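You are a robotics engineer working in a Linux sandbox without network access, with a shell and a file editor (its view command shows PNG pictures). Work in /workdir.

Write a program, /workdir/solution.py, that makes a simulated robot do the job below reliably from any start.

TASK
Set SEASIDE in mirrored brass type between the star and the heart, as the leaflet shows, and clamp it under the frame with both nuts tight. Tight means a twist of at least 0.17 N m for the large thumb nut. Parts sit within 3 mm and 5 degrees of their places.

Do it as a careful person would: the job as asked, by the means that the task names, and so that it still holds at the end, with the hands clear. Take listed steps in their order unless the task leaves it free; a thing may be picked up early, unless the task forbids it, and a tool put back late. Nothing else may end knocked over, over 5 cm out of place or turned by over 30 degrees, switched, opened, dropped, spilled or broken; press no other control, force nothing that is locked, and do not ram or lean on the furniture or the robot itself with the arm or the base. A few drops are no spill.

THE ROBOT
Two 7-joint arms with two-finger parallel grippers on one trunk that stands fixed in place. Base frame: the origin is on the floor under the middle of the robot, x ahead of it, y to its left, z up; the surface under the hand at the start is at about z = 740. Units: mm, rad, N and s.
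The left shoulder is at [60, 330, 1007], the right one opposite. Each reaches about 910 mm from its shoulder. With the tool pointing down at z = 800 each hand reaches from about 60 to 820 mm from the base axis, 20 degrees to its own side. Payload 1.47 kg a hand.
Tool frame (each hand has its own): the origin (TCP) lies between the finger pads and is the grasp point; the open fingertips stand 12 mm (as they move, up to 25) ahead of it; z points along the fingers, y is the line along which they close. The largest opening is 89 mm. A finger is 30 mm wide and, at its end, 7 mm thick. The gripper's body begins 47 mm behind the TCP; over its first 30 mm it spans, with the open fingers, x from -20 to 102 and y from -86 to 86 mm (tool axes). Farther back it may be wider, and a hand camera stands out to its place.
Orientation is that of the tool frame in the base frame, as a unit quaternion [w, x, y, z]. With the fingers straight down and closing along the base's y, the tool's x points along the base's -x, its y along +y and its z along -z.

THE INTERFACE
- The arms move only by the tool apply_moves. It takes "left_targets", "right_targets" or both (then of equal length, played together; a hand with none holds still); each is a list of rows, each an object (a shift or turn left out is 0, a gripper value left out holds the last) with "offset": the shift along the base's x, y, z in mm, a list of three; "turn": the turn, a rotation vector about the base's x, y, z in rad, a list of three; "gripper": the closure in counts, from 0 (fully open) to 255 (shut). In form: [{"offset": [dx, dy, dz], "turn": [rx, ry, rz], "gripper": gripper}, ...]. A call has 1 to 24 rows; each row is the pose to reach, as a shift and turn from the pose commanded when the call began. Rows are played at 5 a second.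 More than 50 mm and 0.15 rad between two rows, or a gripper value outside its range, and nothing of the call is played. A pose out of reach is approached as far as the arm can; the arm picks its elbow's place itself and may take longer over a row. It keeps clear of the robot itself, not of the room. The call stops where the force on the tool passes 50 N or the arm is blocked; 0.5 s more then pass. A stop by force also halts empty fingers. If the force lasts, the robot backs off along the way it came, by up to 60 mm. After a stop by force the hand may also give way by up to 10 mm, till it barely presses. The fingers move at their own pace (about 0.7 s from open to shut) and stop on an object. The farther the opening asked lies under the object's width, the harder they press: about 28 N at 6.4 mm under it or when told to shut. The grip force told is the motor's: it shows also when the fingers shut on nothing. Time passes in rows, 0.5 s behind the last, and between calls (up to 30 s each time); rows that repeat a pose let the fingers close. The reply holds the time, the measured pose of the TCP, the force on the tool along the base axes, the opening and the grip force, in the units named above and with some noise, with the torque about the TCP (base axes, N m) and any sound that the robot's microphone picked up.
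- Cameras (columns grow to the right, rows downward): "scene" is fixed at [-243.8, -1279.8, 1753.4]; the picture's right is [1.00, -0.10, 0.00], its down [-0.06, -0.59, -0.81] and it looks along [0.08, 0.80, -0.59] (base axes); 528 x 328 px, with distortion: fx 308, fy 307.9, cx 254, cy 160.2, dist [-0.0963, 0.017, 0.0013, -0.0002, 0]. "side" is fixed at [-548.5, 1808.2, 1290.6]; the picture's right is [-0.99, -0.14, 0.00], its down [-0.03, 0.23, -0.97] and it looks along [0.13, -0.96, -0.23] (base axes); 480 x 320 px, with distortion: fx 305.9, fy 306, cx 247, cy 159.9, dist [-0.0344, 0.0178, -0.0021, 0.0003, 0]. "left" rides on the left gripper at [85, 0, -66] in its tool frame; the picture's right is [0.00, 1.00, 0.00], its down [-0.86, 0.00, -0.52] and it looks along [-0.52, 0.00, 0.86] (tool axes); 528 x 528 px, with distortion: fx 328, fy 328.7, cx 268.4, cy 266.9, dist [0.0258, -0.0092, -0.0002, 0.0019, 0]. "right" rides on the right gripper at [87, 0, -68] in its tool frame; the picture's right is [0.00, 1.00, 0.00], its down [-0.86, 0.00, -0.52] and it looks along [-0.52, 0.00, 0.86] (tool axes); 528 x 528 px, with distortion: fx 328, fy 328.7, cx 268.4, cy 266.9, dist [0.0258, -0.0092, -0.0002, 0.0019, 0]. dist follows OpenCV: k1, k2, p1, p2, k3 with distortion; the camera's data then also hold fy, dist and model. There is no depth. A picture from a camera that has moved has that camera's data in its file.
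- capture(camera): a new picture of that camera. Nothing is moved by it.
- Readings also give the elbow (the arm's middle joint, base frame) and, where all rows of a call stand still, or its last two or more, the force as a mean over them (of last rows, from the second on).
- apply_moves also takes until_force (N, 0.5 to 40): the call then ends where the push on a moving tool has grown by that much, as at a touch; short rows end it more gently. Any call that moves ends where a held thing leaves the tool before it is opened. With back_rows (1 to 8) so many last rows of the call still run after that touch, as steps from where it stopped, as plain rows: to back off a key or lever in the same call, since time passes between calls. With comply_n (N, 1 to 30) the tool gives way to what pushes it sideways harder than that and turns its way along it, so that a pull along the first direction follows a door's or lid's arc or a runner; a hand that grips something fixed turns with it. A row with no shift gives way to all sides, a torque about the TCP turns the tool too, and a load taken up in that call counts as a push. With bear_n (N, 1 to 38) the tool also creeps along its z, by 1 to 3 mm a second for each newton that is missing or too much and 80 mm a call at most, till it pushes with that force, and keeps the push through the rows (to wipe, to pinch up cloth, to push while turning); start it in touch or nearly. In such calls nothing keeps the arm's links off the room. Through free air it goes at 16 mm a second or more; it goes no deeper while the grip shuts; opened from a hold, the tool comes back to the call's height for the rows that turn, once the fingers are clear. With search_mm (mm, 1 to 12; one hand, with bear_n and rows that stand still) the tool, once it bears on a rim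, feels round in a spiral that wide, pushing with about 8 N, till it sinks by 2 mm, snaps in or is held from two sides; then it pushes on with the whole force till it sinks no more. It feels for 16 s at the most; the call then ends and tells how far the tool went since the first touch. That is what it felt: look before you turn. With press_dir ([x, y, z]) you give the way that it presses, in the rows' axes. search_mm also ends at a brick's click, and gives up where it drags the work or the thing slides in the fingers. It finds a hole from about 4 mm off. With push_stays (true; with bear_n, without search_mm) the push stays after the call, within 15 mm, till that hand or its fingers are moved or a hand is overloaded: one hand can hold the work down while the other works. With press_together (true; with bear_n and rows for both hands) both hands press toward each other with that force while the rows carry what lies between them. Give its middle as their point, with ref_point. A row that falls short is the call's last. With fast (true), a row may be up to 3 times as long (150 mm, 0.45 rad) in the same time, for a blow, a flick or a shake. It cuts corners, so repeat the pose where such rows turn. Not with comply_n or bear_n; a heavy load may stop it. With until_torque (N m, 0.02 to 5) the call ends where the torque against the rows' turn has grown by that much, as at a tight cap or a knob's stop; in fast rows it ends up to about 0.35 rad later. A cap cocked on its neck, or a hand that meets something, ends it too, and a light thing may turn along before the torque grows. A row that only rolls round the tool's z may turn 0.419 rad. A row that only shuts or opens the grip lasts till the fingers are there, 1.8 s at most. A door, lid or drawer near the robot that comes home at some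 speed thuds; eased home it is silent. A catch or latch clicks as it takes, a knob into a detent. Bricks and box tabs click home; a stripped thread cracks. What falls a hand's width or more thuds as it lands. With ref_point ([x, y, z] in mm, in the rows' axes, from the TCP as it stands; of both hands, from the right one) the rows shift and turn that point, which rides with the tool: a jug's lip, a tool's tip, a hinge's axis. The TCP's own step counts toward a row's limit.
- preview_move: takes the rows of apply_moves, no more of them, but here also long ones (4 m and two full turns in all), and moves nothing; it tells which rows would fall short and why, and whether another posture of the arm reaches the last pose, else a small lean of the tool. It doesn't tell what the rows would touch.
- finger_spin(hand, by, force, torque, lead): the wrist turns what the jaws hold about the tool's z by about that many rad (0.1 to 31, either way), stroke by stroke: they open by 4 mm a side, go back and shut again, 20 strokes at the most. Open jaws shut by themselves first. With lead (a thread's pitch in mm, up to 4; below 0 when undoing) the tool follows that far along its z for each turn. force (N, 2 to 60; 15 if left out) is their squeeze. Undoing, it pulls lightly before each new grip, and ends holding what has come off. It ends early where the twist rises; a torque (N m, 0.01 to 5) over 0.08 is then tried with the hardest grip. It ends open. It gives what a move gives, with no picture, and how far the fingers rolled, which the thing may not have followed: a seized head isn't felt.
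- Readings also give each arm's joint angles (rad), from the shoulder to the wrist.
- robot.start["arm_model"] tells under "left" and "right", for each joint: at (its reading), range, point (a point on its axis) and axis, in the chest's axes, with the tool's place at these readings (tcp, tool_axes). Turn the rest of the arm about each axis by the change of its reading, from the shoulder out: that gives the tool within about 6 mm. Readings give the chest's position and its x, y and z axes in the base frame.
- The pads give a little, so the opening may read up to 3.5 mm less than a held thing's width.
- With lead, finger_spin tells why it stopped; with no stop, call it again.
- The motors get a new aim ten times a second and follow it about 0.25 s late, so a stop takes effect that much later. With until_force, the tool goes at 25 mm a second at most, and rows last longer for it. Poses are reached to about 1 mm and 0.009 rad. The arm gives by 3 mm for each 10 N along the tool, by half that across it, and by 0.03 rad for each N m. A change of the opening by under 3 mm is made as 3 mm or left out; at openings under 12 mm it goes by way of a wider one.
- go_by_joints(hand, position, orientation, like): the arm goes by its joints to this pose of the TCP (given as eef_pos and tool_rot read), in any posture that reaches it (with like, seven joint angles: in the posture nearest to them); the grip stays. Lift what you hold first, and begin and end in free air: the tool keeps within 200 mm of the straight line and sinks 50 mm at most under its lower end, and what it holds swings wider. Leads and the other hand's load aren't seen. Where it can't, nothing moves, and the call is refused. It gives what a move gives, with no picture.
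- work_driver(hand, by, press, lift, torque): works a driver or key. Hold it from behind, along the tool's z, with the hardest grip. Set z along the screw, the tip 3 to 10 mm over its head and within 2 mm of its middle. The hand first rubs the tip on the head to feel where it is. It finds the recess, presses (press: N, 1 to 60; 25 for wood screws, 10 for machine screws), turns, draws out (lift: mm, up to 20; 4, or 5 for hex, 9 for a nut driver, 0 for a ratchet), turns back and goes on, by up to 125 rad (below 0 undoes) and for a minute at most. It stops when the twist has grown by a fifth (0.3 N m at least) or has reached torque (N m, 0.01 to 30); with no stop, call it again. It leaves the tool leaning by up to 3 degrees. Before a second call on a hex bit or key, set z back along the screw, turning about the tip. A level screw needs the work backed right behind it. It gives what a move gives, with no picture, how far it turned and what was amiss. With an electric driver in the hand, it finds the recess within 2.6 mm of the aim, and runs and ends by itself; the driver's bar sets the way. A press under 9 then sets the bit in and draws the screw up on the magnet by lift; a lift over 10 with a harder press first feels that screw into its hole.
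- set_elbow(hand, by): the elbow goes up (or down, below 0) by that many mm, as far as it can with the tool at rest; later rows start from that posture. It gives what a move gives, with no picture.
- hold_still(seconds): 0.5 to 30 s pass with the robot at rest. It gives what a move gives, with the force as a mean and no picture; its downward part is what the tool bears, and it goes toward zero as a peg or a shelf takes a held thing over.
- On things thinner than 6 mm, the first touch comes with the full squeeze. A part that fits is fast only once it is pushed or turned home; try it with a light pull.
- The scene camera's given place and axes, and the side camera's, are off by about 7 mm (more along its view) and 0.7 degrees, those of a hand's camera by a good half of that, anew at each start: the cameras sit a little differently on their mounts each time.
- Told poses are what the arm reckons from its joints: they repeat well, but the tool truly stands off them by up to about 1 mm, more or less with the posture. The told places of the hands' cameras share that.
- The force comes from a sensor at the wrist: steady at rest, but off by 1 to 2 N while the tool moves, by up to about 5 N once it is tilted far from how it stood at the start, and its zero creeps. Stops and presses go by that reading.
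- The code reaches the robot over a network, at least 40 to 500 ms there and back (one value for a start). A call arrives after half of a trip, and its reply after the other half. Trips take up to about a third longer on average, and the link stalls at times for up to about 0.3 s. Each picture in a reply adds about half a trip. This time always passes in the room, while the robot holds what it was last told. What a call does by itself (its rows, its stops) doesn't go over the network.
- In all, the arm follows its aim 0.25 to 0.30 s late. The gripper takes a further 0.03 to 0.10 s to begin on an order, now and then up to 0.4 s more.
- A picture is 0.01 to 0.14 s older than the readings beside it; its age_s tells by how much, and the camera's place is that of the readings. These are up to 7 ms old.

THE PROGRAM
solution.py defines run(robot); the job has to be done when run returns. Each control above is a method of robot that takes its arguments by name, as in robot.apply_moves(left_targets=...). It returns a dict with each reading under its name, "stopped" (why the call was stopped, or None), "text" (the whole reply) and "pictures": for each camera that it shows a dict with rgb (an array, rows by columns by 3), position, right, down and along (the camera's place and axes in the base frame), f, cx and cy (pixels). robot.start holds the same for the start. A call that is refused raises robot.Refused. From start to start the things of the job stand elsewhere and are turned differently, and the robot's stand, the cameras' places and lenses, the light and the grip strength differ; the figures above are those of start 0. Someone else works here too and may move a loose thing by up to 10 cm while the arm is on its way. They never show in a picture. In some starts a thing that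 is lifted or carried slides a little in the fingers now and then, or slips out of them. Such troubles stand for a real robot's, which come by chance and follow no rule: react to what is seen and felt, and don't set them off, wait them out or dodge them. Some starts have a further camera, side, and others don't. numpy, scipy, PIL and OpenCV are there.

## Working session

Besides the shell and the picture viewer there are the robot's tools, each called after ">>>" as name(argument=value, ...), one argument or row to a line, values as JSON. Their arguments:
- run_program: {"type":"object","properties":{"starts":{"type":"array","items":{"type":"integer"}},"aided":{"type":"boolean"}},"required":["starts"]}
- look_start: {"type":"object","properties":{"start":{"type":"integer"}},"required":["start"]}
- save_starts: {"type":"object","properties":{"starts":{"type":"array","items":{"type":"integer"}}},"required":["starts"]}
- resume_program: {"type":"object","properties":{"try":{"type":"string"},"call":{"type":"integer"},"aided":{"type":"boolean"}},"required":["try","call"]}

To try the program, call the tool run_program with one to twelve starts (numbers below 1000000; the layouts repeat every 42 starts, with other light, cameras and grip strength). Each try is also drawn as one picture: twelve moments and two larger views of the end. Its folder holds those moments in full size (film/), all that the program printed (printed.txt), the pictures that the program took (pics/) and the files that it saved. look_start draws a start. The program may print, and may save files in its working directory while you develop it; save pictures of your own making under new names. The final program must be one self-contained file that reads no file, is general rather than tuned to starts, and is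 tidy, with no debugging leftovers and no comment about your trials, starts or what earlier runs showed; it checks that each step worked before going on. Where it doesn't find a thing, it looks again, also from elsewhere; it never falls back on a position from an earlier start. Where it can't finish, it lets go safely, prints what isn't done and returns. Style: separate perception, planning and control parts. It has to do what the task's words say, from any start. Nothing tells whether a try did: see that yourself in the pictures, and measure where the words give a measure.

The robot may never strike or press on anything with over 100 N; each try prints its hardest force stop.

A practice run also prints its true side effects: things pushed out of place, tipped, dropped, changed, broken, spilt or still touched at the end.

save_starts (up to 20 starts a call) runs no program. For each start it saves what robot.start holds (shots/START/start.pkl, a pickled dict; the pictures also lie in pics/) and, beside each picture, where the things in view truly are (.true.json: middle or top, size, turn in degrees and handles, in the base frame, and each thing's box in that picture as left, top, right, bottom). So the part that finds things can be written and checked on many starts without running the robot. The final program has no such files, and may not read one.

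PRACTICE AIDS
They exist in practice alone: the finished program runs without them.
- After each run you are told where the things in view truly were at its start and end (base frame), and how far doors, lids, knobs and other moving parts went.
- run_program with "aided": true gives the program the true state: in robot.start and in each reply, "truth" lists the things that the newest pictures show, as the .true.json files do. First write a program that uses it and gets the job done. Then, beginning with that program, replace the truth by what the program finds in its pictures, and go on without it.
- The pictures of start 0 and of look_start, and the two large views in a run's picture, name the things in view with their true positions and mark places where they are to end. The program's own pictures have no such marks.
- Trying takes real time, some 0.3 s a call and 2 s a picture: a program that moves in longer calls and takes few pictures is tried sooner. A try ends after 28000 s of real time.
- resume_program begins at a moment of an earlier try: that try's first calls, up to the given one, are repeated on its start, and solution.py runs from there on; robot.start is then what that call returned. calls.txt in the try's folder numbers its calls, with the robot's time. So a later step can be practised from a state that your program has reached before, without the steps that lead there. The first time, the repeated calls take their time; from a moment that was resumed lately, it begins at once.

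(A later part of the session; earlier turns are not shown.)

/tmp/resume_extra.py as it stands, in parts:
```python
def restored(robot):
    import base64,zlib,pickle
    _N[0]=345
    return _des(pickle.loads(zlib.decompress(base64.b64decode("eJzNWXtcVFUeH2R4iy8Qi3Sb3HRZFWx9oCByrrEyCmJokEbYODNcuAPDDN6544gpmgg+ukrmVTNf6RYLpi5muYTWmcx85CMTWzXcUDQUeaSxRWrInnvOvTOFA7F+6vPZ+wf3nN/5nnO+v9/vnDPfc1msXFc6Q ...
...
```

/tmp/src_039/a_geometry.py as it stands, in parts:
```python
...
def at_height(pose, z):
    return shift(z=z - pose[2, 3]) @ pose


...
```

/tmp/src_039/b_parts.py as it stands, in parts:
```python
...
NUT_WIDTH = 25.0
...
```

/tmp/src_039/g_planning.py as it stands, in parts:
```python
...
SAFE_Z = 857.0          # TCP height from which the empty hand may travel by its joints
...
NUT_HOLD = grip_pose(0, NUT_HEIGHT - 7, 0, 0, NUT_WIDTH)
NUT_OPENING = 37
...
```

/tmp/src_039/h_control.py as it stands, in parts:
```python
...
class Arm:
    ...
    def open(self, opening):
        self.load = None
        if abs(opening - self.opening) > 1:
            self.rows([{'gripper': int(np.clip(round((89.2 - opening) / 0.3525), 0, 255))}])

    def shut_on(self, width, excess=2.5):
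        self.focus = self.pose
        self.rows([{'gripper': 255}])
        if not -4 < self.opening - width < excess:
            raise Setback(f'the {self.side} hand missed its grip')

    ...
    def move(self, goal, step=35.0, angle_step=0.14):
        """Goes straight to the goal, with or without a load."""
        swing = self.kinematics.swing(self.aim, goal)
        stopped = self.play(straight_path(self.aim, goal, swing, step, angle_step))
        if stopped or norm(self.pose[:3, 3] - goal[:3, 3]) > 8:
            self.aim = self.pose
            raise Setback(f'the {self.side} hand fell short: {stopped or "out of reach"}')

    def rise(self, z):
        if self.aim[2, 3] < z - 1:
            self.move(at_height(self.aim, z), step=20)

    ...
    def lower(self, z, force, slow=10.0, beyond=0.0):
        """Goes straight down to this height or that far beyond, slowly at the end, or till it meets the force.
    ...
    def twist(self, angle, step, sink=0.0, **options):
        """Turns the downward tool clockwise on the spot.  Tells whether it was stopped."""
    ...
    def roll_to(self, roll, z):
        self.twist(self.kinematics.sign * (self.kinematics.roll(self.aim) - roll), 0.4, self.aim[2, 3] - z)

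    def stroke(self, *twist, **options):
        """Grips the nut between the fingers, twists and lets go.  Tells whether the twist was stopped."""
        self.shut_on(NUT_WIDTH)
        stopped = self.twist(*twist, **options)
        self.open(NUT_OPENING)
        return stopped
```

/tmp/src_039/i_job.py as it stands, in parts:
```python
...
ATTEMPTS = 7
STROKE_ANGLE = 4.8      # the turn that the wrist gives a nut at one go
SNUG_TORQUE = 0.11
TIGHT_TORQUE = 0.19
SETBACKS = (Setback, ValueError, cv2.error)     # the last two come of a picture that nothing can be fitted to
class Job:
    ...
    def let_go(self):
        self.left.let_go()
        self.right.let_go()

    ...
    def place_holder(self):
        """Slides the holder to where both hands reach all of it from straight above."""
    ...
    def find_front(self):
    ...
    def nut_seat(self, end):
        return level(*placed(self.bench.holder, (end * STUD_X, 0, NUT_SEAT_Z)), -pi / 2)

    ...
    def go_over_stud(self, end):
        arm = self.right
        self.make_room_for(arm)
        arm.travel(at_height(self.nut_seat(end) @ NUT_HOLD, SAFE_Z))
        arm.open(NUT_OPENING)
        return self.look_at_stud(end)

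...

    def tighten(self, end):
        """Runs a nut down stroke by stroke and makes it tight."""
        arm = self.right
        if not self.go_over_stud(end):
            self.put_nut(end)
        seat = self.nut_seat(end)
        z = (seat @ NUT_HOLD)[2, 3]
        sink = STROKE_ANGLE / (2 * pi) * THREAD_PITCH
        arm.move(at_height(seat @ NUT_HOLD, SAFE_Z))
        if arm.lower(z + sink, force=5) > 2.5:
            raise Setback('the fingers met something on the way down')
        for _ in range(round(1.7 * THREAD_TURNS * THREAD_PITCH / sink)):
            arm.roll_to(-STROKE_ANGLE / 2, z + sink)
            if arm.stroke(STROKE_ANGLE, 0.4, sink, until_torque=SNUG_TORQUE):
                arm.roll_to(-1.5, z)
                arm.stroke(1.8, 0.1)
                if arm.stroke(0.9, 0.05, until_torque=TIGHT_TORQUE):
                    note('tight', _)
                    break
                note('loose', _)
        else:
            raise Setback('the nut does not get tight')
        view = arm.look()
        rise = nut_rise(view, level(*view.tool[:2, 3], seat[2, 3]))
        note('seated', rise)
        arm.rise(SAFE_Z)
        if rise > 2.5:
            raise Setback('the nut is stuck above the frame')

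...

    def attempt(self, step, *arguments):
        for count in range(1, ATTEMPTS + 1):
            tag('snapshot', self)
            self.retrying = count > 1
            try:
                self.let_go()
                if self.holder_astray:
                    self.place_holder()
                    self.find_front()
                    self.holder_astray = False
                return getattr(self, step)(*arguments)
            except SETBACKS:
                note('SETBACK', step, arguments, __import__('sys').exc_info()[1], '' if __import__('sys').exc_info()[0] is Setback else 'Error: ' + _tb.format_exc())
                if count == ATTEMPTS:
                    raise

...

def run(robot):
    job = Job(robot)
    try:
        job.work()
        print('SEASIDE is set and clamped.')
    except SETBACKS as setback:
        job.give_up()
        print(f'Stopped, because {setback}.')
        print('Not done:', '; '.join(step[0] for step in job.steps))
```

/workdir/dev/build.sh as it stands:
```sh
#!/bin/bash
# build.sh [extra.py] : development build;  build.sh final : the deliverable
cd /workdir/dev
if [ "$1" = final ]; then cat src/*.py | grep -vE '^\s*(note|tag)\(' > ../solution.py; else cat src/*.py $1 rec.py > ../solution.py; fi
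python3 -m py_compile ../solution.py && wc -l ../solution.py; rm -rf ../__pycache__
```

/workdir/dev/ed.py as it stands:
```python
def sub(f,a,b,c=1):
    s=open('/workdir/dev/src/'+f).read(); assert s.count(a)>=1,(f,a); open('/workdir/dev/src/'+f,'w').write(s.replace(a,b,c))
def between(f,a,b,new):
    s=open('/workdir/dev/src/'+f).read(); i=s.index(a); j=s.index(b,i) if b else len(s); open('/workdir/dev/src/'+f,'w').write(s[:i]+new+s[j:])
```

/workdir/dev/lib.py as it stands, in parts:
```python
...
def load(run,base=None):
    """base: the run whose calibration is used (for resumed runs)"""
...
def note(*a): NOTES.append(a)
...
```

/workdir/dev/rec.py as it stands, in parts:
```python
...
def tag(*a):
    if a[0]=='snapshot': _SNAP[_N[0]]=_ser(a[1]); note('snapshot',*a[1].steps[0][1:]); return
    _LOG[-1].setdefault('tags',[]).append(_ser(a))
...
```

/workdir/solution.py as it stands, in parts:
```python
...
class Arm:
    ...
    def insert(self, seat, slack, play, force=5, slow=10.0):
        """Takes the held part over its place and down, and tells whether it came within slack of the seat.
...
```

View /tmp/m.png

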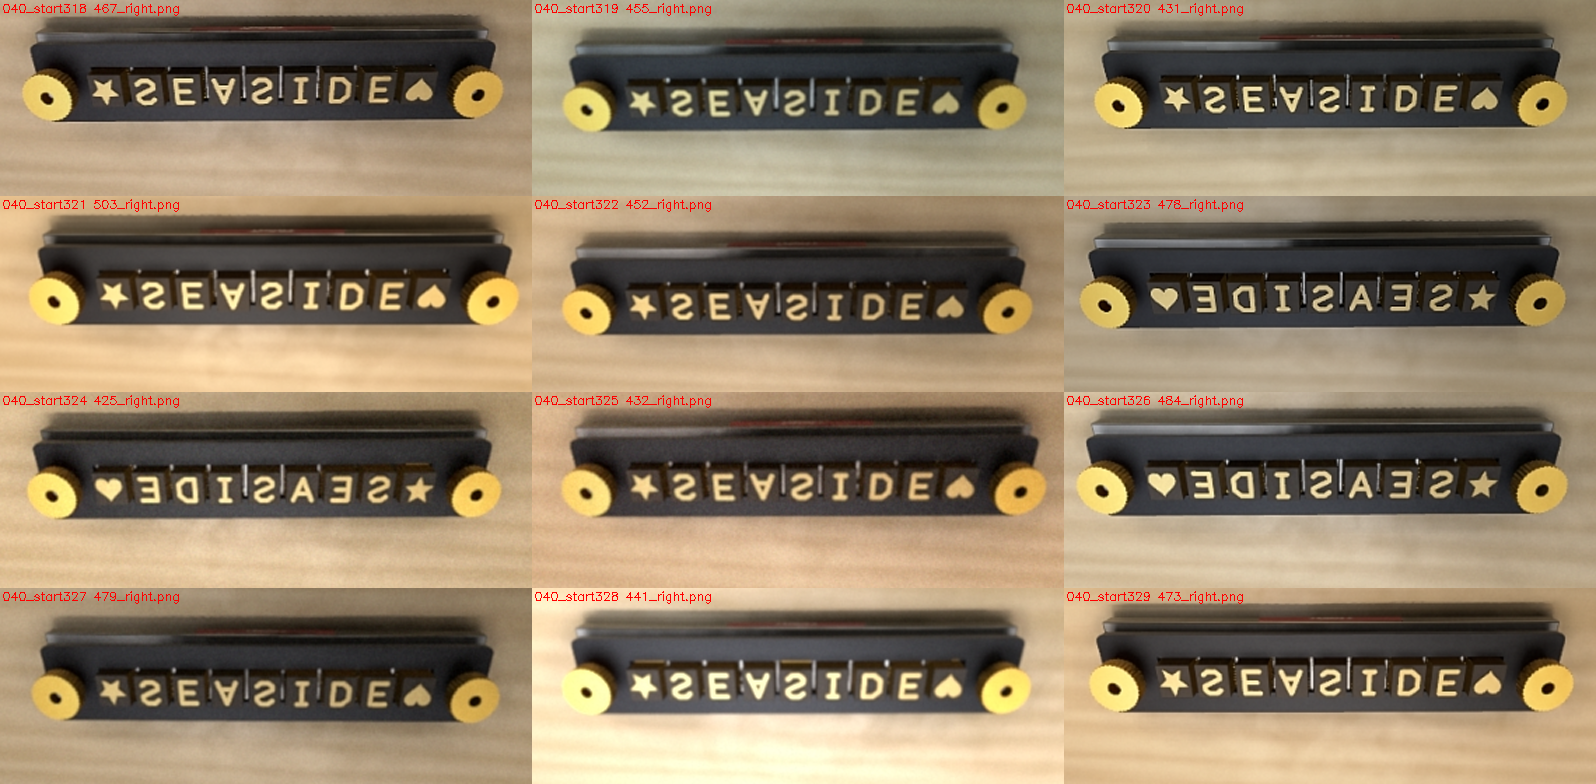

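```bash
cd /workdir/dev; cat > /tmp/b.py <<'E'
import glob,pickle,re,numpy as np
for d in sorted(glob.glob('/workdir/runs/039*')):
    L={e['n']:e['reply'] for e in pickle.load(open(d+'/log.pkl','rb'))}
    out=[]
    for n in map(int,re.findall(r'# (\d+) tight',open(d+'/trace.txt').read())):
        out.append(' '.join('%.2f'%L[k]['right_torque'][2] for k in range(n-5,n+1)))
    print(d[-8:],' | '.join(out))
print(L[n-1]['text'])
E
python3 /tmp/b.py; grep -B14 -m1 tight ../runs/039_start230/trace.txt | cut -c1-230
```

```text
start222 0.00 0.15 -0.01 -0.03 -0.13 -0.02 | 0.01 0.21 0.00 -0.03 -0.09 -0.01 | -0.03 0.13 -0.01 -0.01 -0.09 -0.01
start223 -0.03 0.18 0.00 0.04 -0.15 0.00 | -0.01 0.15 0.00 0.00 -0.11 0.00 | -0.01 0.14 0.00 -0.04 -0.17 0.00
start224 0.02 0.13 0.00 0.04 -0.09 0.00 | 0.01 0.21 0.00 0.01 -0.17 0.00 | -0.01 0.12 0.00 -0.07 -0.17 0.01
start225 0.00 0.06 -0.01 0.03 -0.13 -0.02 | 0.00 0.01 -0.02 -0.07 -0.03 -0.03 | -0.03 0.09 -0.03 0.01 -0.13 -0.03
start226 0.02 0.12 0.00 -0.01 -0.13 0.00 | -0.01 0.11 -0.01 0.02 -0.14 -0.01 | -0.02 0.10 -0.02 0.00 -0.21 -0.02
start227 0.00 0.05 -0.02 -0.03 -0.11 -0.02 | -0.02 0.10 -0.03 -0.08 -0.19 -0.03 | -0.04 0.06 -0.03 -0.02 -0.16 -0.03
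start228 0.00 0.05 0.01 -0.03 -0.07 0.00 | 0.00 0.10 0.00 0.03 -0.06 0.00 | 0.00 0.06 0.00 -0.04 -0.09 0.00
start229 -0.01 0.16 -0.01 0.06 -0.14 0.01 | -0.01 0.14 0.00 0.01 -0.15 0.01 | -0.07 0.09 -0.01 -0.05 -0.05 0.00
start230 -0.01 0.16 0.02 -0.01 -0.05 0.01 | -0.01 0.13 0.00 -0.06 -0.08 0.01 | 0.02 0.20 -0.01 -0.01 -0.06 0.00
start231 -0.03 0.14 -0.01 -0.08 -0.08 -0.01 | -0.01 0.13 -0.01 -0.01 -0.11 -0.01 | 0.00 0.17 0.00 0.03 -0.08 -0.01
start232 0.02 0.26 0.02 -0.02 -0.11 0.02 | 0.00 0.27 0.02 0.03 -0.16 0.01 | 0.01 0.23 0.02 -0.03 -0.15 0.02
start233 0.01 0.18 0.00 0.00 -0.07 -0.01 | 0.00 0.05 0.00 0.00 -0.12 0.00 | 0.02 0.23 0.00 0.00 -0.11 0.00
time: 875.3
left_eef_pos: [350.0, 480.2, 1000.2]
left_tool_rot: [0.001, -0.434, 0.901, 0.0]
left_force: [-0.4, 0.6, -0.4]
left_torque: [-0.13, -0.06, 0.01]
left_gripper_width: 30.0
left_finger_force: 0.1
left_joint angles: [-0.476, -0.517, -0.002, 2.426, 0.0, 1.227, -2.721]
left_elbow: [-28.0, 285.1, 1287.9]
right_eef_pos: [393.9, -114.4, 804.6]
right_tool_rot: [-0.001, 0.991, 0.131, 0.0]
right_force: [-0.3, 0.6, 0.5]
right_torque: [-0.12, -0.04, -0.11]
right_gripper_width: 24.8
right_finger_force: 28.0
right_joint angles: [0.682, 0.059, -0.11, 2.506, 0.014, 0.576, 0.3]
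right_elbow: [118.0, -289.9, 1295.8]
right joints allow a turn about the tool's z of: [2.793, -3.316]
chest position: [0.0, -0.1, 1007.0]
chest axes: [[1.0, 0.0, 0.0], [0.0, 1.0, 0.0], [0.0, 0.0, 1.0]]
stopped in row 2 (right hand): the torque grew by the amount asked; the commanded pose is now the measured one
. 270 apply_moves r  525.1 [400.5, -179.5, 835.3] F [-0.8, -0.3, -0.6] w 25.0 21.4  
T 272 large thumb nut(400.0, -179.0, 808.0) y-87.0 t1
# 272 row 8:-1.2,0.7
. 273 apply_moves r  528.9 [399.7, -119.5, 835.7] F [-0.8, -0.6, -1.1] w 25.0 20.7  
. 274 apply_moves r {'until_force': 7} 531.8 [400.0, -119.3, 816.6] F [-0.8, -0.4, -0.5] w 25.0 20.7 row 9: TOUCH 
# 274 miss 5.90 <0.6 0.3 -5.9|0.1 -0.1 -0.0>
. 275 apply_moves r  533.1 [399.6, -119.5, 819.6] F [-0.6, -0.6, -1.3] w 25.0 20.5  
. 276 apply_moves r {'until_force': 7} 535.4 [399.4, -119.8, 810.3] F [-1.2, -0.5, 0.4] w 25.0 20.7 row 6: TOUCH 
# 276 insert 1 -0.40 <0.1 -0.3 0.4|0.2 -0.1 -0.0>
. 277 apply_moves r  536.8 [399.4, -119.8, 810.3] F [-0.8, -0.5, -0.4] w 36.7 0.1  
. 278 apply_moves r  538.4 [399.3, -119.9, 856.4] F [-0.9, -0.3, -0.2] w 36.7 0.1  
. 279 apply_moves r  539.7 [400.3, -174.8, 857.6] F [-0.6, -0.5, -0.1] w 36.7 0.0  
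T 281 large thumb nut(399.0, -120.0, 783.0) y-86.0 t0
# 281 row 8:-0.3,-0.3
# 281 snapshot tighten 1
```

```bash
cd /workdir/dev; cat e5.py; for f in $(grep -l "undo" ../runs/*/trace.txt); do echo $f; grep -vE "snapshot" $f | cut -c1-200 | head -60; done; grep -B12 -m1 "# [0-9]* tight" ../runs/039_start230/trace.txt | cut -c1-230
```

```text
def dev_run(robot):
    job=restored(robot); _N[0]=302
    arm=job.right; arm.call('hold_still',seconds=0.5); arm.aim=arm.pose
    def rolled(a): return shift(*arm.aim[:3,3])@turn(z=-a)@shift(*-arm.aim[:3,3])@arm.aim
    def yaw():
        r=robot.capture(camera='right'); return [t['yaw'] for t in r['truth'] if 'nut' in t['name'] and t['centre'][1]>0]
    def tq(): return arm.reply['right_torque'][2],'roll',arm.kinematics.roll(arm.pose),'nut',yaw()
    arm.play([rolled(a) for a in np.arange(1,7)*0.4]); note('pre',*tq())
    for limit in (0.03,0.06,0.1,0.15,0.2,0.25,0.3,0.35,0.4,0.5):
        st=arm.play([rolled(a) for a in np.arange(1,21)*0.03],until_torque=limit); note('limit',limit,bool(st),*tq())
        arm.set_opening(36); note('   open',*tq())
        if not st: arm.play([rolled(-0.3),rolled(-0.6)])
        arm.set_opening(0)
    for k in range(8):
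        arm.play([rolled(-0.04)]); note('undo',*tq())
    arm.set_opening(36)
../runs/016_start2/trace.txt
. 304 apply_moves r  648.2 [409.6, 24.3, 805.7] F [1.9, 2.3, -0.1] w 24.9 25.7  
T 305 star type(407.0, -3.0, 766.0) y85.0 t0; letter e type(403.0, -45.0, 766.0) y85.0 t0; letter a type(401.0, -66.0, 766.0) y85.0 t0; clamp frame(399.0, -87.0, 763.0) y-95.0 t0; large thumb nut(409.
# 305 pre 0.02 roll -0.10 nut [-70.00]
. 306 apply_moves r {'until_torque': 0.03} 650.7 [409.6, 24.2, 805.7] F [0.1, 0.4, -0.2] w 24.9 24.6 row 8: the torque grew by the amount asked 
T 307 letter s type(405.0, -24.0, 766.0) y-95.0 t0; letter s type(399.0, -87.0, 766.0) y-95.0 t0; letter i type(397.0, -108.0, 766.0) y-95.0 t0; letter d type(395.0, -129.0, 766.0) y85.0 t0; letter e 
# 307 limit 0.03 True -0.04 roll 0.13 nut [-83.00]
. 308 apply_moves r  651.8 [409.6, 24.2, 805.6] F [0.2, -0.6, -0.4] w 36.1 0.1  
# 309    open 0.00 roll 0.11 nut [-83.00]
. 310 apply_moves r  652.8 [409.6, 24.2, 805.7] F [0.2, -0.4, -0.2] w 24.4 25.5  
. 311 apply_moves r {'until_torque': 0.06} 654.9 [409.6, 24.2, 805.7] F [0.1, -0.7, -0.1] w 24.4 25.1 row 4: the torque grew by the amount asked 
T 312 large thumb nut(409.0, 25.0, 777.0) y-89.0 t0
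# 312 limit 0.06 True -0.05 roll 0.22 nut [-89.00]
. 313 apply_moves r  656.0 [409.6, 24.2, 805.7] F [0.1, -0.8, -0.1] w 36.1 0.0  
# 314    open 0.00 roll 0.22 nut [-89.00]
. 315 apply_moves r  657.3 [409.6, 24.2, 805.7] F [0.3, -0.8, 0.0] w 24.4 24.9  
. 316 apply_moves r {'until_torque': 0.1} 659.3 [409.6, 24.2, 805.7] F [0.0, -0.7, -0.2] w 24.4 25.0 row 4: the torque grew by the amount asked 
T 317 large thumb nut(409.0, 25.0, 777.0) y-95.0 t0
# 317 limit 0.10 True -0.07 roll 0.32 nut [-95.00]
. 318 apply_moves r  660.4 [409.6, 24.2, 805.7] F [0.1, -0.8, -0.2] w 36.1 0.1  
# 319    open 0.00 roll 0.32 nut [-95.00]
. 320 apply_moves r  661.6 [409.6, 24.2, 805.7] F [0.0, -0.9, -0.3] w 24.4 25.2  
. 321 apply_moves r {'until_torque': 0.15} 663.5 [409.6, 24.2, 805.7] F [0.4, -0.4, -0.4] w 24.4 24.9 row 4: the torque grew by the amount asked 
T 322 large thumb nut(409.0, 25.0, 777.0) y-100.0 t0
# 322 limit 0.15 True -0.07 roll 0.40 nut [-100.00]
. 323 apply_moves r  664.6 [409.6, 24.2, 805.7] F [0.4, -0.6, -0.3] w 36.1 0.0  
# 324    open 0.00 roll 0.40 nut [-100.00]
. 325 apply_moves r  665.7 [409.6, 24.2, 805.8] F [0.5, -0.7, 0.0] w 24.4 24.9  
. 326 apply_moves r {'until_torque': 0.2} 667.5 [409.7, 24.2, 805.8] F [0.1, -0.8, -0.4] w 24.4 25.0 row 4: the torque grew by the amount asked 
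T 327 large thumb nut(409.0, 25.0, 777.0) y-104.0 t0
# 327 limit 0.20 True -0.07 roll 0.48 nut [-104.00]
. 328 apply_moves r  668.5 [409.7, 24.2, 805.8] F [0.4, -0.8, -0.2] w 36.1 0.0  
# 329    open 0.00 roll 0.48 nut [-104.00]
. 330 apply_moves r  669.6 [409.7, 24.2, 805.8] F [0.4, -0.8, -0.3] w 24.4 25.1  
. 331 apply_moves r {'until_torque': 0.25} 676.6 [409.2, 24.3, 805.7] F [0.5, -0.7, -0.5] w 24.9 25.1  
T 332 large thumb nut(409.0, 25.0, 777.0) y-109.0 t0
# 332 limit 0.25 False 0.14 roll 1.07 nut [-109.00]
. 333 apply_moves r  677.7 [409.2, 24.3, 805.7] F [0.3, -0.7, -0.4] w 36.7 0.1  
# 334    open -0.01 roll 1.08 nut [-109.00]
. 335 apply_moves r  678.8 [409.2, 24.6, 806.0] F [0.2, -0.9, -0.3] w 36.7 0.2  
. 336 apply_moves r  679.8 [409.7, 24.2, 806.0] F [0.1, -0.4, -0.4] w 24.9 24.8  
. 337 apply_moves r {'until_torque': 0.3} 685.6 [409.3, 24.3, 805.8] F [0.1, -0.5, -0.2] w 24.9 25.3  
T 338 type holder(399.0, -87.0, 760.0) y84.0 t0; clamp frame(400.0, -87.0, 763.0) y-96.0 t0; large thumb nut(409.0, 24.0, 777.0) y-110.0 t0
# 338 limit 0.30 False 0.16 roll 1.07 nut [-110.00]
. 339 apply_moves r  686.7 [409.3, 24.3, 805.8] F [0.0, -0.8, 0.1] w 36.4 0.0  
# 340    open 0.01 roll 1.08 nut [-110.00]
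. 341 apply_moves r  688.7 [409.4, 24.2, 807.0] F [0.0, -1.2, 0.2] w 36.4 0.1  
. 342 apply_moves r  690.5 [409.5, 24.2, 807.2] F [-0.6, -2.4, 2.8] w 24.9 25.2  
. 343 apply_moves r {'until_torque': 0.35} 697.1 [408.8, 24.4, 806.2] F [0.3, -0.5, -0.3] w 24.9 24.7  
T 344 letter e type(403.0, -45.0, 766.0) y84.0 t0; large thumb nut(409.0, 24.0, 777.0) y-111.0 t0
# 344 limit 0.35 False 0.13 roll 1.07 nut [-111.00]
. 345 apply_moves r  698.2 [408.8, 24.4, 806.2] F [0.4, -0.8, -0.6] w 36.4 0.1  
# 346    open 0.00 roll 1.08 nut [-111.00]
. 347 apply_moves r  699.3 [409.7, 23.9, 805.8] F [0.0, -0.8, -0.3] w 36.4 0.1  
. 348 apply_moves r  700.5 [409.3, 24.2, 805.6] F [-0.2, -1.4, -0.3] w 24.9 25.1  
. 349 apply_moves r {'until_torque': 0.4} 706.6 [409.2, 24.4, 805.4] F [-0.4, -1.5, 0.1] w 24.9 25.2  
T 350 star type(407.0, -3.0, 766.0) y84.0 t0; large thumb nut(409.0, 24.0, 777.0) y-113.0 t0
# 350 limit 0.40 False 0.21 roll 1.07 nut [-113.00]
. 351 apply_moves r  707.8 [409.3, 24.3, 805.4] F [0.0, -1.1, -0.2] w 36.7 0.1  
# 352    open 0.00 roll 1.08 nut [-113.00]
. 353 apply_moves r  708.9 [409.1, 24.5, 805.7] F [0.1, -0.6, 0.0] w 36.7 0.0  
. 315 apply_moves r  623.0 [399.2, -120.0, 805.0] F [-0.8, -0.7, -0.4] w 37.1 0.0  
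. 316 apply_moves r  626.6 [399.3, -118.7, 805.4] F [-0.8, -0.2, -0.2] w 37.1 0.0  
. 317 apply_moves r  627.9 [399.0, -119.9, 805.1] F [-1.2, -3.2, 0.0] w 25.0 20.6  
. 318 apply_moves r {'until_torque': 0.11} 631.8 [399.2, -118.0, 804.7] F [-0.9, 0.0, -0.4] w 25.0 20.3 row 12: the torque grew by the amount asked 
. 319 apply_moves r  633.2 [399.2, -118.0, 804.7] F [-0.6, -0.5, -0.4] w 36.7 0.1  
. 320 apply_moves r  636.0 [399.2, -117.7, 804.3] F [-0.5, -0.6, -0.7] w 36.7 0.0  
. 321 apply_moves r  637.3 [398.5, -118.1, 804.2] F [-3.4, -1.3, 0.5] w 24.6 21.1  
. 322 apply_moves r  642.1 [399.8, -119.5, 804.3] F [2.0, -3.9, -0.2] w 25.0 20.8  
. 323 apply_moves r  643.9 [399.8, -119.6, 804.3] F [-0.9, -0.6, -0.1] w 36.7 0.1  
. 324 apply_moves r  645.2 [399.8, -119.5, 804.3] F [-0.9, -0.5, -0.1] w 25.0 21.3  
. 325 apply_moves r {'until_torque': 0.19} 646.5 [399.7, -119.5, 804.3] F [-1.3, -1.1, 0.2] w 25.0 21.2 row 2: the torque grew by the amount asked 
. 326 apply_moves r  647.9 [399.7, -119.5, 804.3] F [-0.8, -0.5, -0.2] w 36.7 0.0  
# 326 tight 7
```

```bash
cd /workdir/dev; grep -E "undo" ../runs/016_start2/trace.txt; grep -h "large thumb nut" ../runs/015_start2/trace.txt ../runs/014*/trace.txt 2>/dev/null | grep -o "large thumb nut([^;]*" | tail -30 | tr '\n' ';'; echo; cat > /tmp/b.py <<'E'
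import glob,pickle,re,numpy as np
for d in sorted(glob.glob('/workdir/runs/039*')+glob.glob('/workdir/runs/038*')):
    L=pickle.load(open(d+'/log.pkl','rb')); H={-1:[],1:[]}; hy=None
    for e in L:
        if e['name']!='capture': continue
        for t in e['reply']['truth']:
            if t['name']=='type holder': hy=t['yaw']
        for t in e['reply']['truth']:
            if 'nut' in t['name'] and abs(t['centre'][0]-400)<20 and 776<t['centre'][2]<785 and 90<abs(t['centre'][1])<135:
                s=(t['centre'][2],t['yaw'],hy); h=H[int(np.sign(t['centre'][1]))]
                if not h or h[-1][:2]!=s[:2]: h.append(s)
    g=re.findall(r'w 2[45]\.\d (2\d\.\d|1\d\.\d)',open(d+'/trace.txt').read())
    print(d[-8:],g[len(g)//2],[[int((x[1]-h[0][1]+180)%360-180) for x in h[1:] if x[0]==777] for h in H.values()],[h[0][0] for h in H.values()])
E
python3 /tmp/b.py
```

```text
# 362 undo -0.17 roll 0.44 nut [-113.00]
# 364 undo -0.10 roll 0.40 nut [-113.00]
# 366 undo -0.11 roll 0.36 nut [-113.00]
# 368 undo -0.12 roll 0.32 nut [-113.00]
# 370 undo -0.10 roll 0.28 nut [-113.00]
# 372 undo -0.14 roll 0.24 nut [-113.00]
# 374 undo -0.16 roll 0.20 nut [-112.00]
# 376 undo -0.19 roll 0.16 nut [-112.00]
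large thumb nut(409.0, 25.0, 777.0) y-110.0 t0;large thumb nut(388.0, -198.0, 777.0) y-11.0 t0;large thumb nut(560.0, -313.0, 758.0) y-89.0 t0;large thumb nut(544.0, -361.0, 758.0) y9.0 t0;large thumb nut(391.0, -241.0, 801.0) y9.0 t0;large thumb nut(388.0, -198.0, 783.0) y9.0 t0;large thumb nut(388.0, -198.0, 777.0) y-11.0 t0;large thumb nut(407.0, -71.0, 801.0) y-88.0 t0;large thumb nut(409.0, 25.0, 783.0) y-88.0 t0;large thumb nut(409.0, 25.0, 777.0) y-117.0 t0;
start210 28.2 [[-24], [-23, -24]] [783.0, 783.0]
start211 24.0 [[-20, -21], [-21]] [783.0, 783.0]
start212 21.1 [[-19], [-19, -20]] [783.0, 783.0]
start213 28.2 [[-24, -25], [-25]] [783.0, 783.0]
start214 24.0 [[-20, -21], [-20]] [783.0, 783.0]
start215 28.1 [[-22, -23], [-22]] [783.0, 783.0]
start216 28.1 [[-21, -23], [-22]] [783.0, 783.0]
start217 28.1 [[-24], [-22, -23]] [783.0, 783.0]
start218 28.0 [[-24], [-24]] [783.0, 783.0]
start219 25.6 [[-23], [-23, -24]] [783.0, 783.0]
start220 27.5 [[-22, -25], [-22]] [783.0, 783.0]
start221 20.0 [[-19], [-18, -19]] [783.0, 783.0]
start222 28.0 [[-22], [-21, -22]] [783.0, 783.0]
start223 27.7 [[-24], [-23, -24]] [783.0, 783.0]
start224 27.6 [[-24], [-24]] [783.0, 783.0]
start225 27.7 [[-21], [-22]] [783.0, 783.0]
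start226 28.0 [[-25], [-25, -24]] [783.0, 783.0]
start227 23.1 [[-22], [-21, -22]] [783.0, 783.0]
start228 23.0 [[-19], [-21, -20]] [783.0, 783.0]
start229 27.5 [[-23, -25], [-22]] [783.0, 783.0]
start230 20.3 [[-20, -22], [-20]] [783.0, 783.0]
start231 28.0 [[-21, -22], [-23]] [783.0, 783.0]
start232 27.4 [[-24, -25], [-24]] [783.0, 783.0]
start233 27.6 [[-22, -21], [-20]] [783.0, 783.0]
```

```bash
cd /workdir/dev; ls -d ../runs/01[2-6]*; grep -c finger_spin ../runs/0*/trace.txt | grep -v ":0"; for f in $(grep -l finger_spin ../runs/0*/trace.txt | tail -3); do echo $f; grep -A1 finger_spin $f | cut -c1-420 | tail -14; done
```

```text
../runs/012_start0
../runs/013_start2
../runs/014_start2
../runs/015_start2
../runs/016_start2
../runs/014_start2/trace.txt:8
../runs/014_start2/trace.txt
# 247 spun -13.45 None
. 248 finger_spin r {'by': 31, 'force': 15, 'torque': 0.3, 'lead': 1.0} 552.8 [388.0, -198.3, 804.7] F [0.0, -1.0, -0.3] w 37.5 0.0 the twist at the wrist rose to the torque asked for ['fingers rolled: 4.625', 'strokes: 5']
# 248 spun -13.65 the twist at the wrist rose to the torque asked for
--
. 270 finger_spin r {'by': 31, 'force': 15, 'torque': 0.3, 'lead': 1.0} 642.0 [409.7, 24.4, 807.9] F [0.4, -0.9, -0.4] w 37.5 0.0  ['fingers rolled: 19.897', 'strokes: 7']
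# 270 spun -10.45 None
. 271 finger_spin r {'by': 31, 'force': 15, 'torque': 0.3, 'lead': 1.0} 702.5 [409.5, 24.3, 806.7] F [0.2, -0.8, -0.1] w 37.5 0.1  ['fingers rolled: 15.708', 'strokes: 6']
# 271 spun -11.65 None
. 272 finger_spin r {'by': 31, 'force': 15, 'torque': 0.3, 'lead': 1.0} 766.8 [409.3, 24.3, 806.9] F [0.5, -0.7, -0.1] w 37.5 0.0  ['fingers rolled: 8.814', 'strokes: 7']
# 272 spun -11.45 None
. 273 finger_spin r {'by': 31, 'force': 15, 'torque': 0.3, 'lead': 1.0} 833.5 [409.3, 24.7, 807.3] F [0.2, -1.0, -0.1] w 38.1 0.0  ['fingers rolled: 16.232', 'strokes: 6']
# 273 spun -11.05 None
. 274 finger_spin r {'by': 31, 'force': 15, 'torque': 0.3, 'lead': 1.0} 895.0 [410.4, 23.7, 806.5] F [0.0, -0.8, -0.3] w 37.5 0.0  ['fingers rolled: 7.487', 'strokes: 7']
# 274 spun -11.85 None
```

```bash
cd /workdir/dev; cat resume.sh; grep -n "snapshot tighten" ../runs/039_start232/trace.txt ../runs/039_start230/trace.txt; cat > e6.py <<'E'
def dev_run(robot):
    job=restored(robot); arm=job.right; end=1
    job.go_over_stud(end); seat=job.nut_seat(end); z=(seat@NUT_HOLD)[2,3]
    def yaw():
        r=robot.capture(camera='right'); n=[t for t in r['truth'] if 'nut' in t['name'] and abs(t['centre'][1]-seat[1,3])<20]
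        return (n[0]['yaw'],n[0]['centre'][2]) if n else (np.nan,np.nan)
    y0=yaw()[0]
    def past(): y=yaw(); return float((y0-y[0]+180)%360-180),y[1]
    sink=STROKE_ANGLE/(2*pi)
    arm.move(at_height(seat@NUT_HOLD,SAFE_Z)); arm.lower(z+sink,force=5)
    for k in range(7):
        arm.roll_to(-STROKE_ANGLE/2,z+sink); arm.stroke(STROKE_ANGLE,0.4,sink)
    p=past(); note('after7',*p)
    rest=radians((-p[0]-14)%360)
    arm.roll_to(-STROKE_ANGLE/2,z); arm.stroke(rest,0.4); note('near',*past())
    arm.roll_to(-1.0,z); arm.shut_on(NUT_WIDTH)
    for k in range(48):
        arm.twist(0.02,0.05); note('step',k,arm.reply['right_torque'][2],*past())
    arm.open(NUT_OPENING); note('open',arm.reply['right_torque'][2],*past())
    for step in (0.1,0.1,0.1,0.4,0.4,0.4,0.03):
        arm.roll_to(-1.5,z); arm.stroke(1.8,step); note('slip',step,*past())
    arm.rise(SAFE_Z)
E
```

```text
#!/bin/bash
# resume.sh RUNDIRPREFIX CALL [extra.py] : dev build that restores the snapshot at that call
cd /workdir/dev
python3 - "$1" "$2" <<'P'
import sys,glob,pickle,base64,zlib
d=sorted(glob.glob('/workdir/runs/'+sys.argv[1]+'*'))[0]; n=int(sys.argv[2]); S=pickle.load(open(d+'/snap.pkl','rb'))
b=base64.b64encode(zlib.compress(pickle.dumps(S[n]))).decode()
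open('/tmp/resume_extra.py','w').write(f'''
def restored(robot):
    import base64,zlib,pickle
    _N[0]={n}
    return _des(pickle.loads(zlib.decompress(base64.b64decode("{b}"))),robot)
def dev_run(robot):
    restored(robot).work()
''')
print(d)
P
[ -n "$3" ] && cat $3 >> /tmp/resume_extra.py
./build.sh /tmp/resume_extra.py
../runs/039_start232/trace.txt:310:# 260 snapshot tighten 1
../runs/039_start232/trace.txt:359:# 308 snapshot tighten -1
../runs/039_start232/trace.txt:408:# 356 snapshot tighten 1
../runs/039_start230/trace.txt:327:# 281 snapshot tighten 1
../runs/039_start230/trace.txt:376:# 329 snapshot tighten -1
../runs/039_start230/trace.txt:425:# 377 snapshot tighten 1
```

```bash
cd /workdir/dev; ./resume.sh 039_start232 260 e6.py
```

```text
/workdir/runs/039_start232
2046 ../solution.py
```

>>> resume_program(
  try="039_start232",
  call=260,
  aided=true,
)

```text
start 232: the program ran to its end; ended at 604 s after 180 calls; force stops 0; side effects: none; picture: runs/041_start232/film.png
truly, at the start (base frame, mm): type holder middle [606.0, 76.0, 760.0], turned -128.0 degrees; star type middle [612.0, 268.0, 760.0], turned -90.0 degrees; letter s type middle [684.0, 328.0, 760.0], turned 90.0 degrees; letter e type middle [540.0, 448.0, 760.0], turned -82.0 degrees; letter a type middle [540.0, 268.0, 760.0], turned -90.0 degrees; letter s type middle [612.0, 388.0, 760.0], turned 0.0 degrees; letter i type middle [540.0, 388.0, 760.0], turned -96.0 degrees; letter d type middle [684.0, 388.0, 760.0], turned 90.0 degrees; letter e type middle [626.0, 331.0, 760.0], turned -89.0 degrees; heart type middle [540.0, 328.0, 760.0], turned -85.0 degrees; clamp frame middle [646.0, -239.0, 759.0], turned -101.0 degrees; large thumb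 nut middle [561.0, -151.0, 758.0], turned -101.0 degrees; large thumb nut middle [546.0, -230.0, 758.0], turned -101.0 degrees; letter t type middle [612.0, 448.0, 760.0], turned 85.0 degrees; type board middle [610.0, 370.0, 744.0], turned -90.0 degrees; letter r type middle [684.0, 448.0, 760.0], turned -90.0 degrees
truly, at the end (base frame, mm): type holder middle [399.0, 5.0, 760.0], turned -91.0 degrees; star type middle [399.0, -79.0, 766.0], turned -91.0 degrees; letter s type middle [399.0, 5.0, 766.0], turned 89.0 degrees; letter e type middle [399.0, -37.0, 766.0], turned -91.0 degrees; letter a type middle [399.0, -16.0, 766.0], turned -91.0 degrees; letter s type middle [399.0, -58.0, 766.0], turned -91.0 degrees; letter i type middle [400.0, 26.0, 766.0], turned -91.0 degrees; letter d type middle [400.0, 47.0, 766.0], turned -91.0 degrees; letter e type middle [400.0, 68.0, 766.0], turned -91.0 degrees; heart type middle [400.0, 89.0, 766.0], turned -91.0 degrees; clamp frame middle [399.0, 6.0, 763.0], turned -91.0 degrees; large thumb nut middle [398.0, -107.0, 777.0], turned -131.0 degrees; clamp board middle [592.0, -228.0, 748.0], turned -101.0 degrees; letter t type middle [612.0, 448.0, 760.0], turned 85.0 degrees; type board middle [610.0, 370.0, 744.0], turned -90.0 degrees; eyelet tin middle [515.0, -475.0, 755.0], turned -84.0 degrees
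truly, parts that move: brown carton left wall turns from 90 (shut) to 0 (open) degrees: 2 at the start, 2 to 2 on the way, 2 at the end
```

```bash
cd /workdir/dev; d=$(ls -d ../runs/* | tail -1); echo $d; grep -E "^# " $d/trace.txt | cut -d' ' -f3- | tr '\n' ';'; tail -3 $d/trace.txt
```

```text
../runs/041_start232
row 8:-0.1,-0.3;after7 128.00 778.00;near -13.00 777.00;step 0 0.05 -12.00 777.00;step 1 0.04 -11.00 777.00;step 2 0.04 -10.00 777.00;step 3 0.05 -9.00 777.00;step 4 0.05 -8.00 777.00;step 5 0.05 -6.00 777.00;step 6 0.05 -5.00 777.00;step 7 0.04 -4.00 777.00;step 8 0.06 -3.00 777.00;step 9 0.06 -2.00 777.00;step 10 0.06 -1.00 777.00;step 11 0.08 0.00 777.00;step 12 0.07 1.00 777.00;step 13 0.09 3.00 777.00;step 14 0.10 4.00 777.00;step 15 0.11 5.00 777.00;step 16 0.12 6.00 777.00;step 17 0.11 7.00 777.00;step 18 0.11 8.00 777.00;step 19 0.16 9.00 777.00;step 20 0.15 11.00 777.00;step 21 0.13 12.00 777.00;step 22 0.19 13.00 777.00;step 23 0.18 13.00 777.00;step 24 0.20 14.00 777.00;step 25 0.19 14.00 777.00;step 26 0.18 14.00 777.00;step 27 0.18 14.00 777.00;step 28 0.17 15.00 777.00;step 29 0.15 15.00 777.00;step 30 0.17 15.00 777.00;step 31 0.17 16.00 777.00;step 32 0.23 16.00 777.00;step 33 0.23 17.00 777.00;step 34 0.22 18.00 777.00;step 35 0.22 18.00 777.00;step 36 0.20 19.00 777.00;step 37 0.23 19.00 777.00;step 38 0.28 20.00 777.00;step 39 0.21 21.00 777.00;step 40 0.30 21.00 777.00;step 41 0.24 22.00 777.00;step 42 0.23 22.00 777.00;step 43 0.28 22.00 777.00;step 44 0.24 23.00 777.00;step 45 0.30 23.00 777.00;step 46 0.21 23.00 777.00;step 47 0.21 24.00 777.00;open 0.01 24.00 777.00;slip 0.10 25.00 777.00;slip 0.10 26.00 777.00;slip 0.10 27.00 777.00;slip 0.40 27.00 777.00;slip 0.40 27.00 777.00;slip 0.40 28.00 777.00;slip 0.03 30.00 777.00;T 439 letter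 i type(400.0, 26.0, 766.0) y-91.0 t0; large thumb nut(398.0, -107.0, 777.0) y-131.0 t0
# 439 slip 0.03 30.00 777.00
. 440 apply_moves r  603.8 [399.3, -106.4, 856.8] F [0.2, -0.1, 0.0] w 37.5 0.0  
```

```bash
cd /workdir/dev; grep -n "snapshot tighten" ../runs/038_start221/trace.txt; cat > e7.py <<'E'
def dev_run(robot):
    job=restored(robot); arm=job.right
    for end,steps in ((1,(0.1,0.1,0.1,0.1,0.1)),(-1,(0.04,0.04,0.04,0.04))):
        job.go_over_stud(end); seat=job.nut_seat(end); z=(seat@NUT_HOLD)[2,3]
        def yaw():
            r=robot.capture(camera='right'); n=[t for t in r['truth'] if 'nut' in t['name'] and abs(t['centre'][1]-seat[1,3])<20]
            return (n[0]['yaw'],n[0]['centre'][2]) if n else (np.nan,np.nan)
        y0=yaw()[0]
        def past(): y=yaw(); return float((y0-y[0]+180)%360-180)
        sink=STROKE_ANGLE/(2*pi)
        arm.move(at_height(seat@NUT_HOLD,SAFE_Z)); arm.lower(z+sink,force=5)
        for k in range(12):
            arm.roll_to(-STROKE_ANGLE/2,z+sink)
            if arm.stroke(STROKE_ANGLE,0.4,sink,until_torque=SNUG_TORQUE): break
        note('snug',k,past())
        for step in steps:
            arm.roll_to(-1.5,z); arm.shut_on(NUT_WIDTH); T=[]
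            for part in range(6):
                arm.twist(0.3,step); T.append(arm.reply['right_torque'][2])
            arm.open(NUT_OPENING); note('slip',step,past(),T,arm.reply['right_torque'][2])
        arm.rise(SAFE_Z)
E
n=$(grep -m1 "snapshot tighten" ../runs/038_start221/trace.txt | cut -d' ' -f2); ./resume.sh 038_start221 $n e7.py; echo $n
```

```text
327:# 283 snapshot tighten 1
376:# 331 snapshot tighten -1
425:# 379 snapshot tighten 1
/workdir/runs/038_start221
2045 ../solution.py
283
```

>>> resume_program(
  try="038_start221",
  call=283,
  aided=true,
)

```text
start 221: the program ran to its end; ended at 822 s after 172 calls; force stops 0; side effects: none; picture: runs/042_start221/film.png
truly, at the start (base frame, mm): type holder middle [606.0, -118.0, 760.0], turned 29.0 degrees; star type middle [630.0, 115.0, 760.0], turned -82.0 degrees; letter s type middle [704.0, 172.0, 760.0], turned 76.0 degrees; letter e type middle [540.0, 298.0, 760.0], turned -82.0 degrees; letter a type middle [540.0, 118.0, 760.0], turned -90.0 degrees; letter s type middle [631.0, 244.0, 760.0], turned 110.0 degrees; letter i type middle [540.0, 238.0, 760.0], turned -96.0 degrees; letter d type middle [684.0, 238.0, 760.0], turned 90.0 degrees; letter e type middle [612.0, 178.0, 760.0], turned 180.0 degrees; heart type middle [540.0, 178.0, 760.0], turned -85.0 degrees; clamp frame middle [647.0, -374.0, 759.0], turned -90.0 degrees; large thumb nut middle [548.0, -303.0, 758.0], turned -90.0 degrees; large thumb nut middle [557.0, -377.0, 758.0], turned -138.0 degrees; clamp board middle [592.0, -374.0, 748.0], turned -90.0 degrees; type board middle [610.0, 220.0, 744.0], turned -90.0 degrees; letter t type middle [612.0, 298.0, 760.0], turned 85.0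 degrees
truly, at the end (base frame, mm): type holder middle [400.0, -5.0, 760.0], turned 90.0 degrees; star type middle [400.0, 79.0, 766.0], turned 90.0 degrees; letter s type middle [400.0, -5.0, 766.0], turned 90.0 degrees; letter e type middle [400.0, 37.0, 766.0], turned 90.0 degrees; letter a type middle [400.0, 16.0, 766.0], turned 90.0 degrees; letter s type middle [400.0, 58.0, 766.0], turned 89.0 degrees; letter i type middle [400.0, -26.0, 766.0], turned -90.0 degrees; letter d type middle [399.0, -47.0, 766.0], turned 90.0 degrees; letter e type middle [400.0, -68.0, 766.0], turned 90.0 degrees; heart type middle [400.0, -90.0, 766.0], turned 90.0 degrees; clamp frame middle [400.0, -5.0, 763.0], turned -90.0 degrees; large thumb nut middle [400.0, 107.0, 777.0], turned -115.0 degrees; large thumb nut middle [399.0, -117.0, 777.0], turned -164.0 degrees; clamp board middle [592.0, -374.0, 748.0], turned -90.0 degrees; letter f type middle [684.0, 118.0, 760.0], turned -90.0 degrees; letter t type middle [612.0, 298.0, 760.0], turned 85.0 degrees
```

```bash
cd /workdir/dev; d=$(ls -d ../runs/* | tail -1); echo $d; grep -E "^# " $d/trace.txt | cut -d' ' -f3-; tail -3 $d/trace.txt | cut -c1-200
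```

```text
../runs/042_start221
row 0:1.3,-0.4 1:1.3,-0.4 2:0.7,-0.1 3:0.5,-0.3 4:0.4,-0.2 5:-0.0,-0.5 6:0.0,-0.3 7:-0.3,-0.4 8:-0.5,-0.4
snug 7 -1.00
slip 0.10 18.00 [0.11 0.18 0.04 0.09 0.12 0.12] 0.00
slip 0.10 20.00 [0.13 0.17 0.09 0.15 0.17 0.11] 0.00
slip 0.10 21.00 [0.15 0.13 0.10 0.13 0.19 0.09] 0.00
slip 0.10 22.00 [0.17 0.11 0.10 0.11 0.18 0.07] 0.01
slip 0.10 23.00 [0.10 0.11 0.09 0.15 0.18 0.04] -0.01
row 0:0.6,-0.1
snug 7 0.00
slip 0.04 20.00 [0.22 0.05 0.12 0.09 0.14 0.04] 0.00
slip 0.04 22.00 [0.16 0.10 0.14 0.22 0.09 0.12] 0.00
slip 0.04 24.00 [0.09 0.10 0.14 0.16 0.06 0.10] 0.00
slip 0.04 25.00 [0.10 0.13 0.17 0.17 0.07 0.07] 0.00
T 454 large thumb nut(399.0, -117.0, 777.0) y-164.0 t0
# 454 slip 0.04 25.00 [0.10 0.13 0.17 0.17 0.07 0.07] 0.00
. 455 apply_moves r  822.0 [400.1, -116.6, 857.0] F [0.4, -0.3, -0.2] w 36.8 0.0  
```

```bash
cd /workdir/dev; cat > /tmp/e.py <<'E'
import sys; sys.path.insert(0,'/workdir/dev')
from ed import *
sub('i_job.py','''                arm.roll_to(-1.5, z)
                arm.stroke(1.8, 0.1)
                if arm.stroke(0.9, 0.05, until_torque=TIGHT_TORQUE):
                    note('tight', _)
                    break
                note('loose', _)
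''','''                if self.make_tight(z):
                    note('tight', _)
                    break
                note('loose', _)
''')
sub('i_job.py','''    def tighten(self, end):
''','''    def make_tight(self, z):
        """Turns a snug nut as far as the slipping fingers take it.  Tells whether it then resists as a tight one."""
        arm = self.right
        for _ in range(FINISHING_STROKES):
            arm.roll_to(-1.5, z)
            arm.stroke(1.8, 0.05)
        return arm.stroke(0.9, 0.05, until_torque=TIGHT_TORQUE)

    def tighten(self, end):
''')
sub('i_job.py','''            if arm.stroke(STROKE_ANGLE, 0.4, sink, until_torque=SNUG_TORQUE):
                if self.make_tight(z):
                    note('tight', _)
                    break
                note('loose', _)
''','''            if arm.stroke(STROKE_ANGLE, 0.4, sink, until_torque=SNUG_TORQUE) and self.make_tight(z):
                note('tight', _)
                break
''')
sub('i_job.py','''SNUG_TORQUE = 0.11
''','''FINISHING_STROKES = 3
SNUG_TORQUE = 0.11
''')
between('i_job.py','    def attempt(self','def run(robot)','''    def attempt(self, words, step, *arguments):
        for count in range(1, ATTEMPTS + 1):
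            tag('snapshot', self)
            self.retrying = count > 1
            try:
                self.let_go()
                if self.holder_astray:
                    self.place_holder()
                    self.find_front()
                    self.holder_astray = False
                return getattr(self, step)(*arguments)
            except SETBACKS as setback:
                note('SETBACK', step, arguments, setback, '' if type(setback) is Setback else 'Error: ' + _tb.format_exc())
                if count == ATTEMPTS:
                    raise
                print(f'Trying again to {words}, because {setback}.')

    def work(self):
        while self.steps:
            self.attempt(*self.steps[0])
            self.steps.pop(0)
        note('finished')

    def give_up(self):
        """Puts down what the hands hold and takes them away."""
        self.holder_astray = False
        with suppress(*SETBACKS):
            self.attempt(*self.steps[-1])


''')
E
python3 /tmp/e.py; ./build.sh; grep -n -A34 "def make_tight" ../solution.py
```

```text
2024 ../solution.py
1879:    def make_tight(self, z):
1880-        """Turns a snug nut as far as the slipping fingers take it.  Tells whether it then resists as a tight one."""
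1881-        arm = self.right
1882-        for _ in range(FINISHING_STROKES):
1883-            arm.roll_to(-1.5, z)
1884-            arm.stroke(1.8, 0.05)
1885-        return arm.stroke(0.9, 0.05, until_torque=TIGHT_TORQUE)
1886-
1887-    def tighten(self, end):
1888-        """Runs a nut down stroke by stroke and makes it tight."""
1889-        arm = self.right
1890-        if not self.go_over_stud(end):
1891-            self.put_nut(end)
1892-        seat = self.nut_seat(end)
1893-        z = (seat @ NUT_HOLD)[2, 3]
1894-        sink = STROKE_ANGLE / (2 * pi) * THREAD_PITCH
1895-        arm.move(at_height(seat @ NUT_HOLD, SAFE_Z))
1896-        if arm.lower(z + sink, force=5) > 2.5:
1897-            raise Setback('the fingers met something on the way down')
1898-        for _ in range(round(1.7 * THREAD_TURNS * THREAD_PITCH / sink)):
1899-            arm.roll_to(-STROKE_ANGLE / 2, z + sink)
1900-            if arm.stroke(STROKE_ANGLE, 0.4, sink, until_torque=SNUG_TORQUE) and self.make_tight(z):
1901-                note('tight', _)
1902-                break
1903-        else:
1904-            raise Setback('the nut does not get tight')
1905-        view = arm.look()
1906-        rise = nut_rise(view, level(*view.tool[:2, 3], seat[2, 3]))
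1907-        note('seated', rise)
1908-        arm.rise(SAFE_Z)
1909-        if rise > 2.5:
1910-            raise Setback('the nut is stuck above the frame')
1911-
1912-    def check_work(self):
1913-        arm, bench = self.right, self.bench
```

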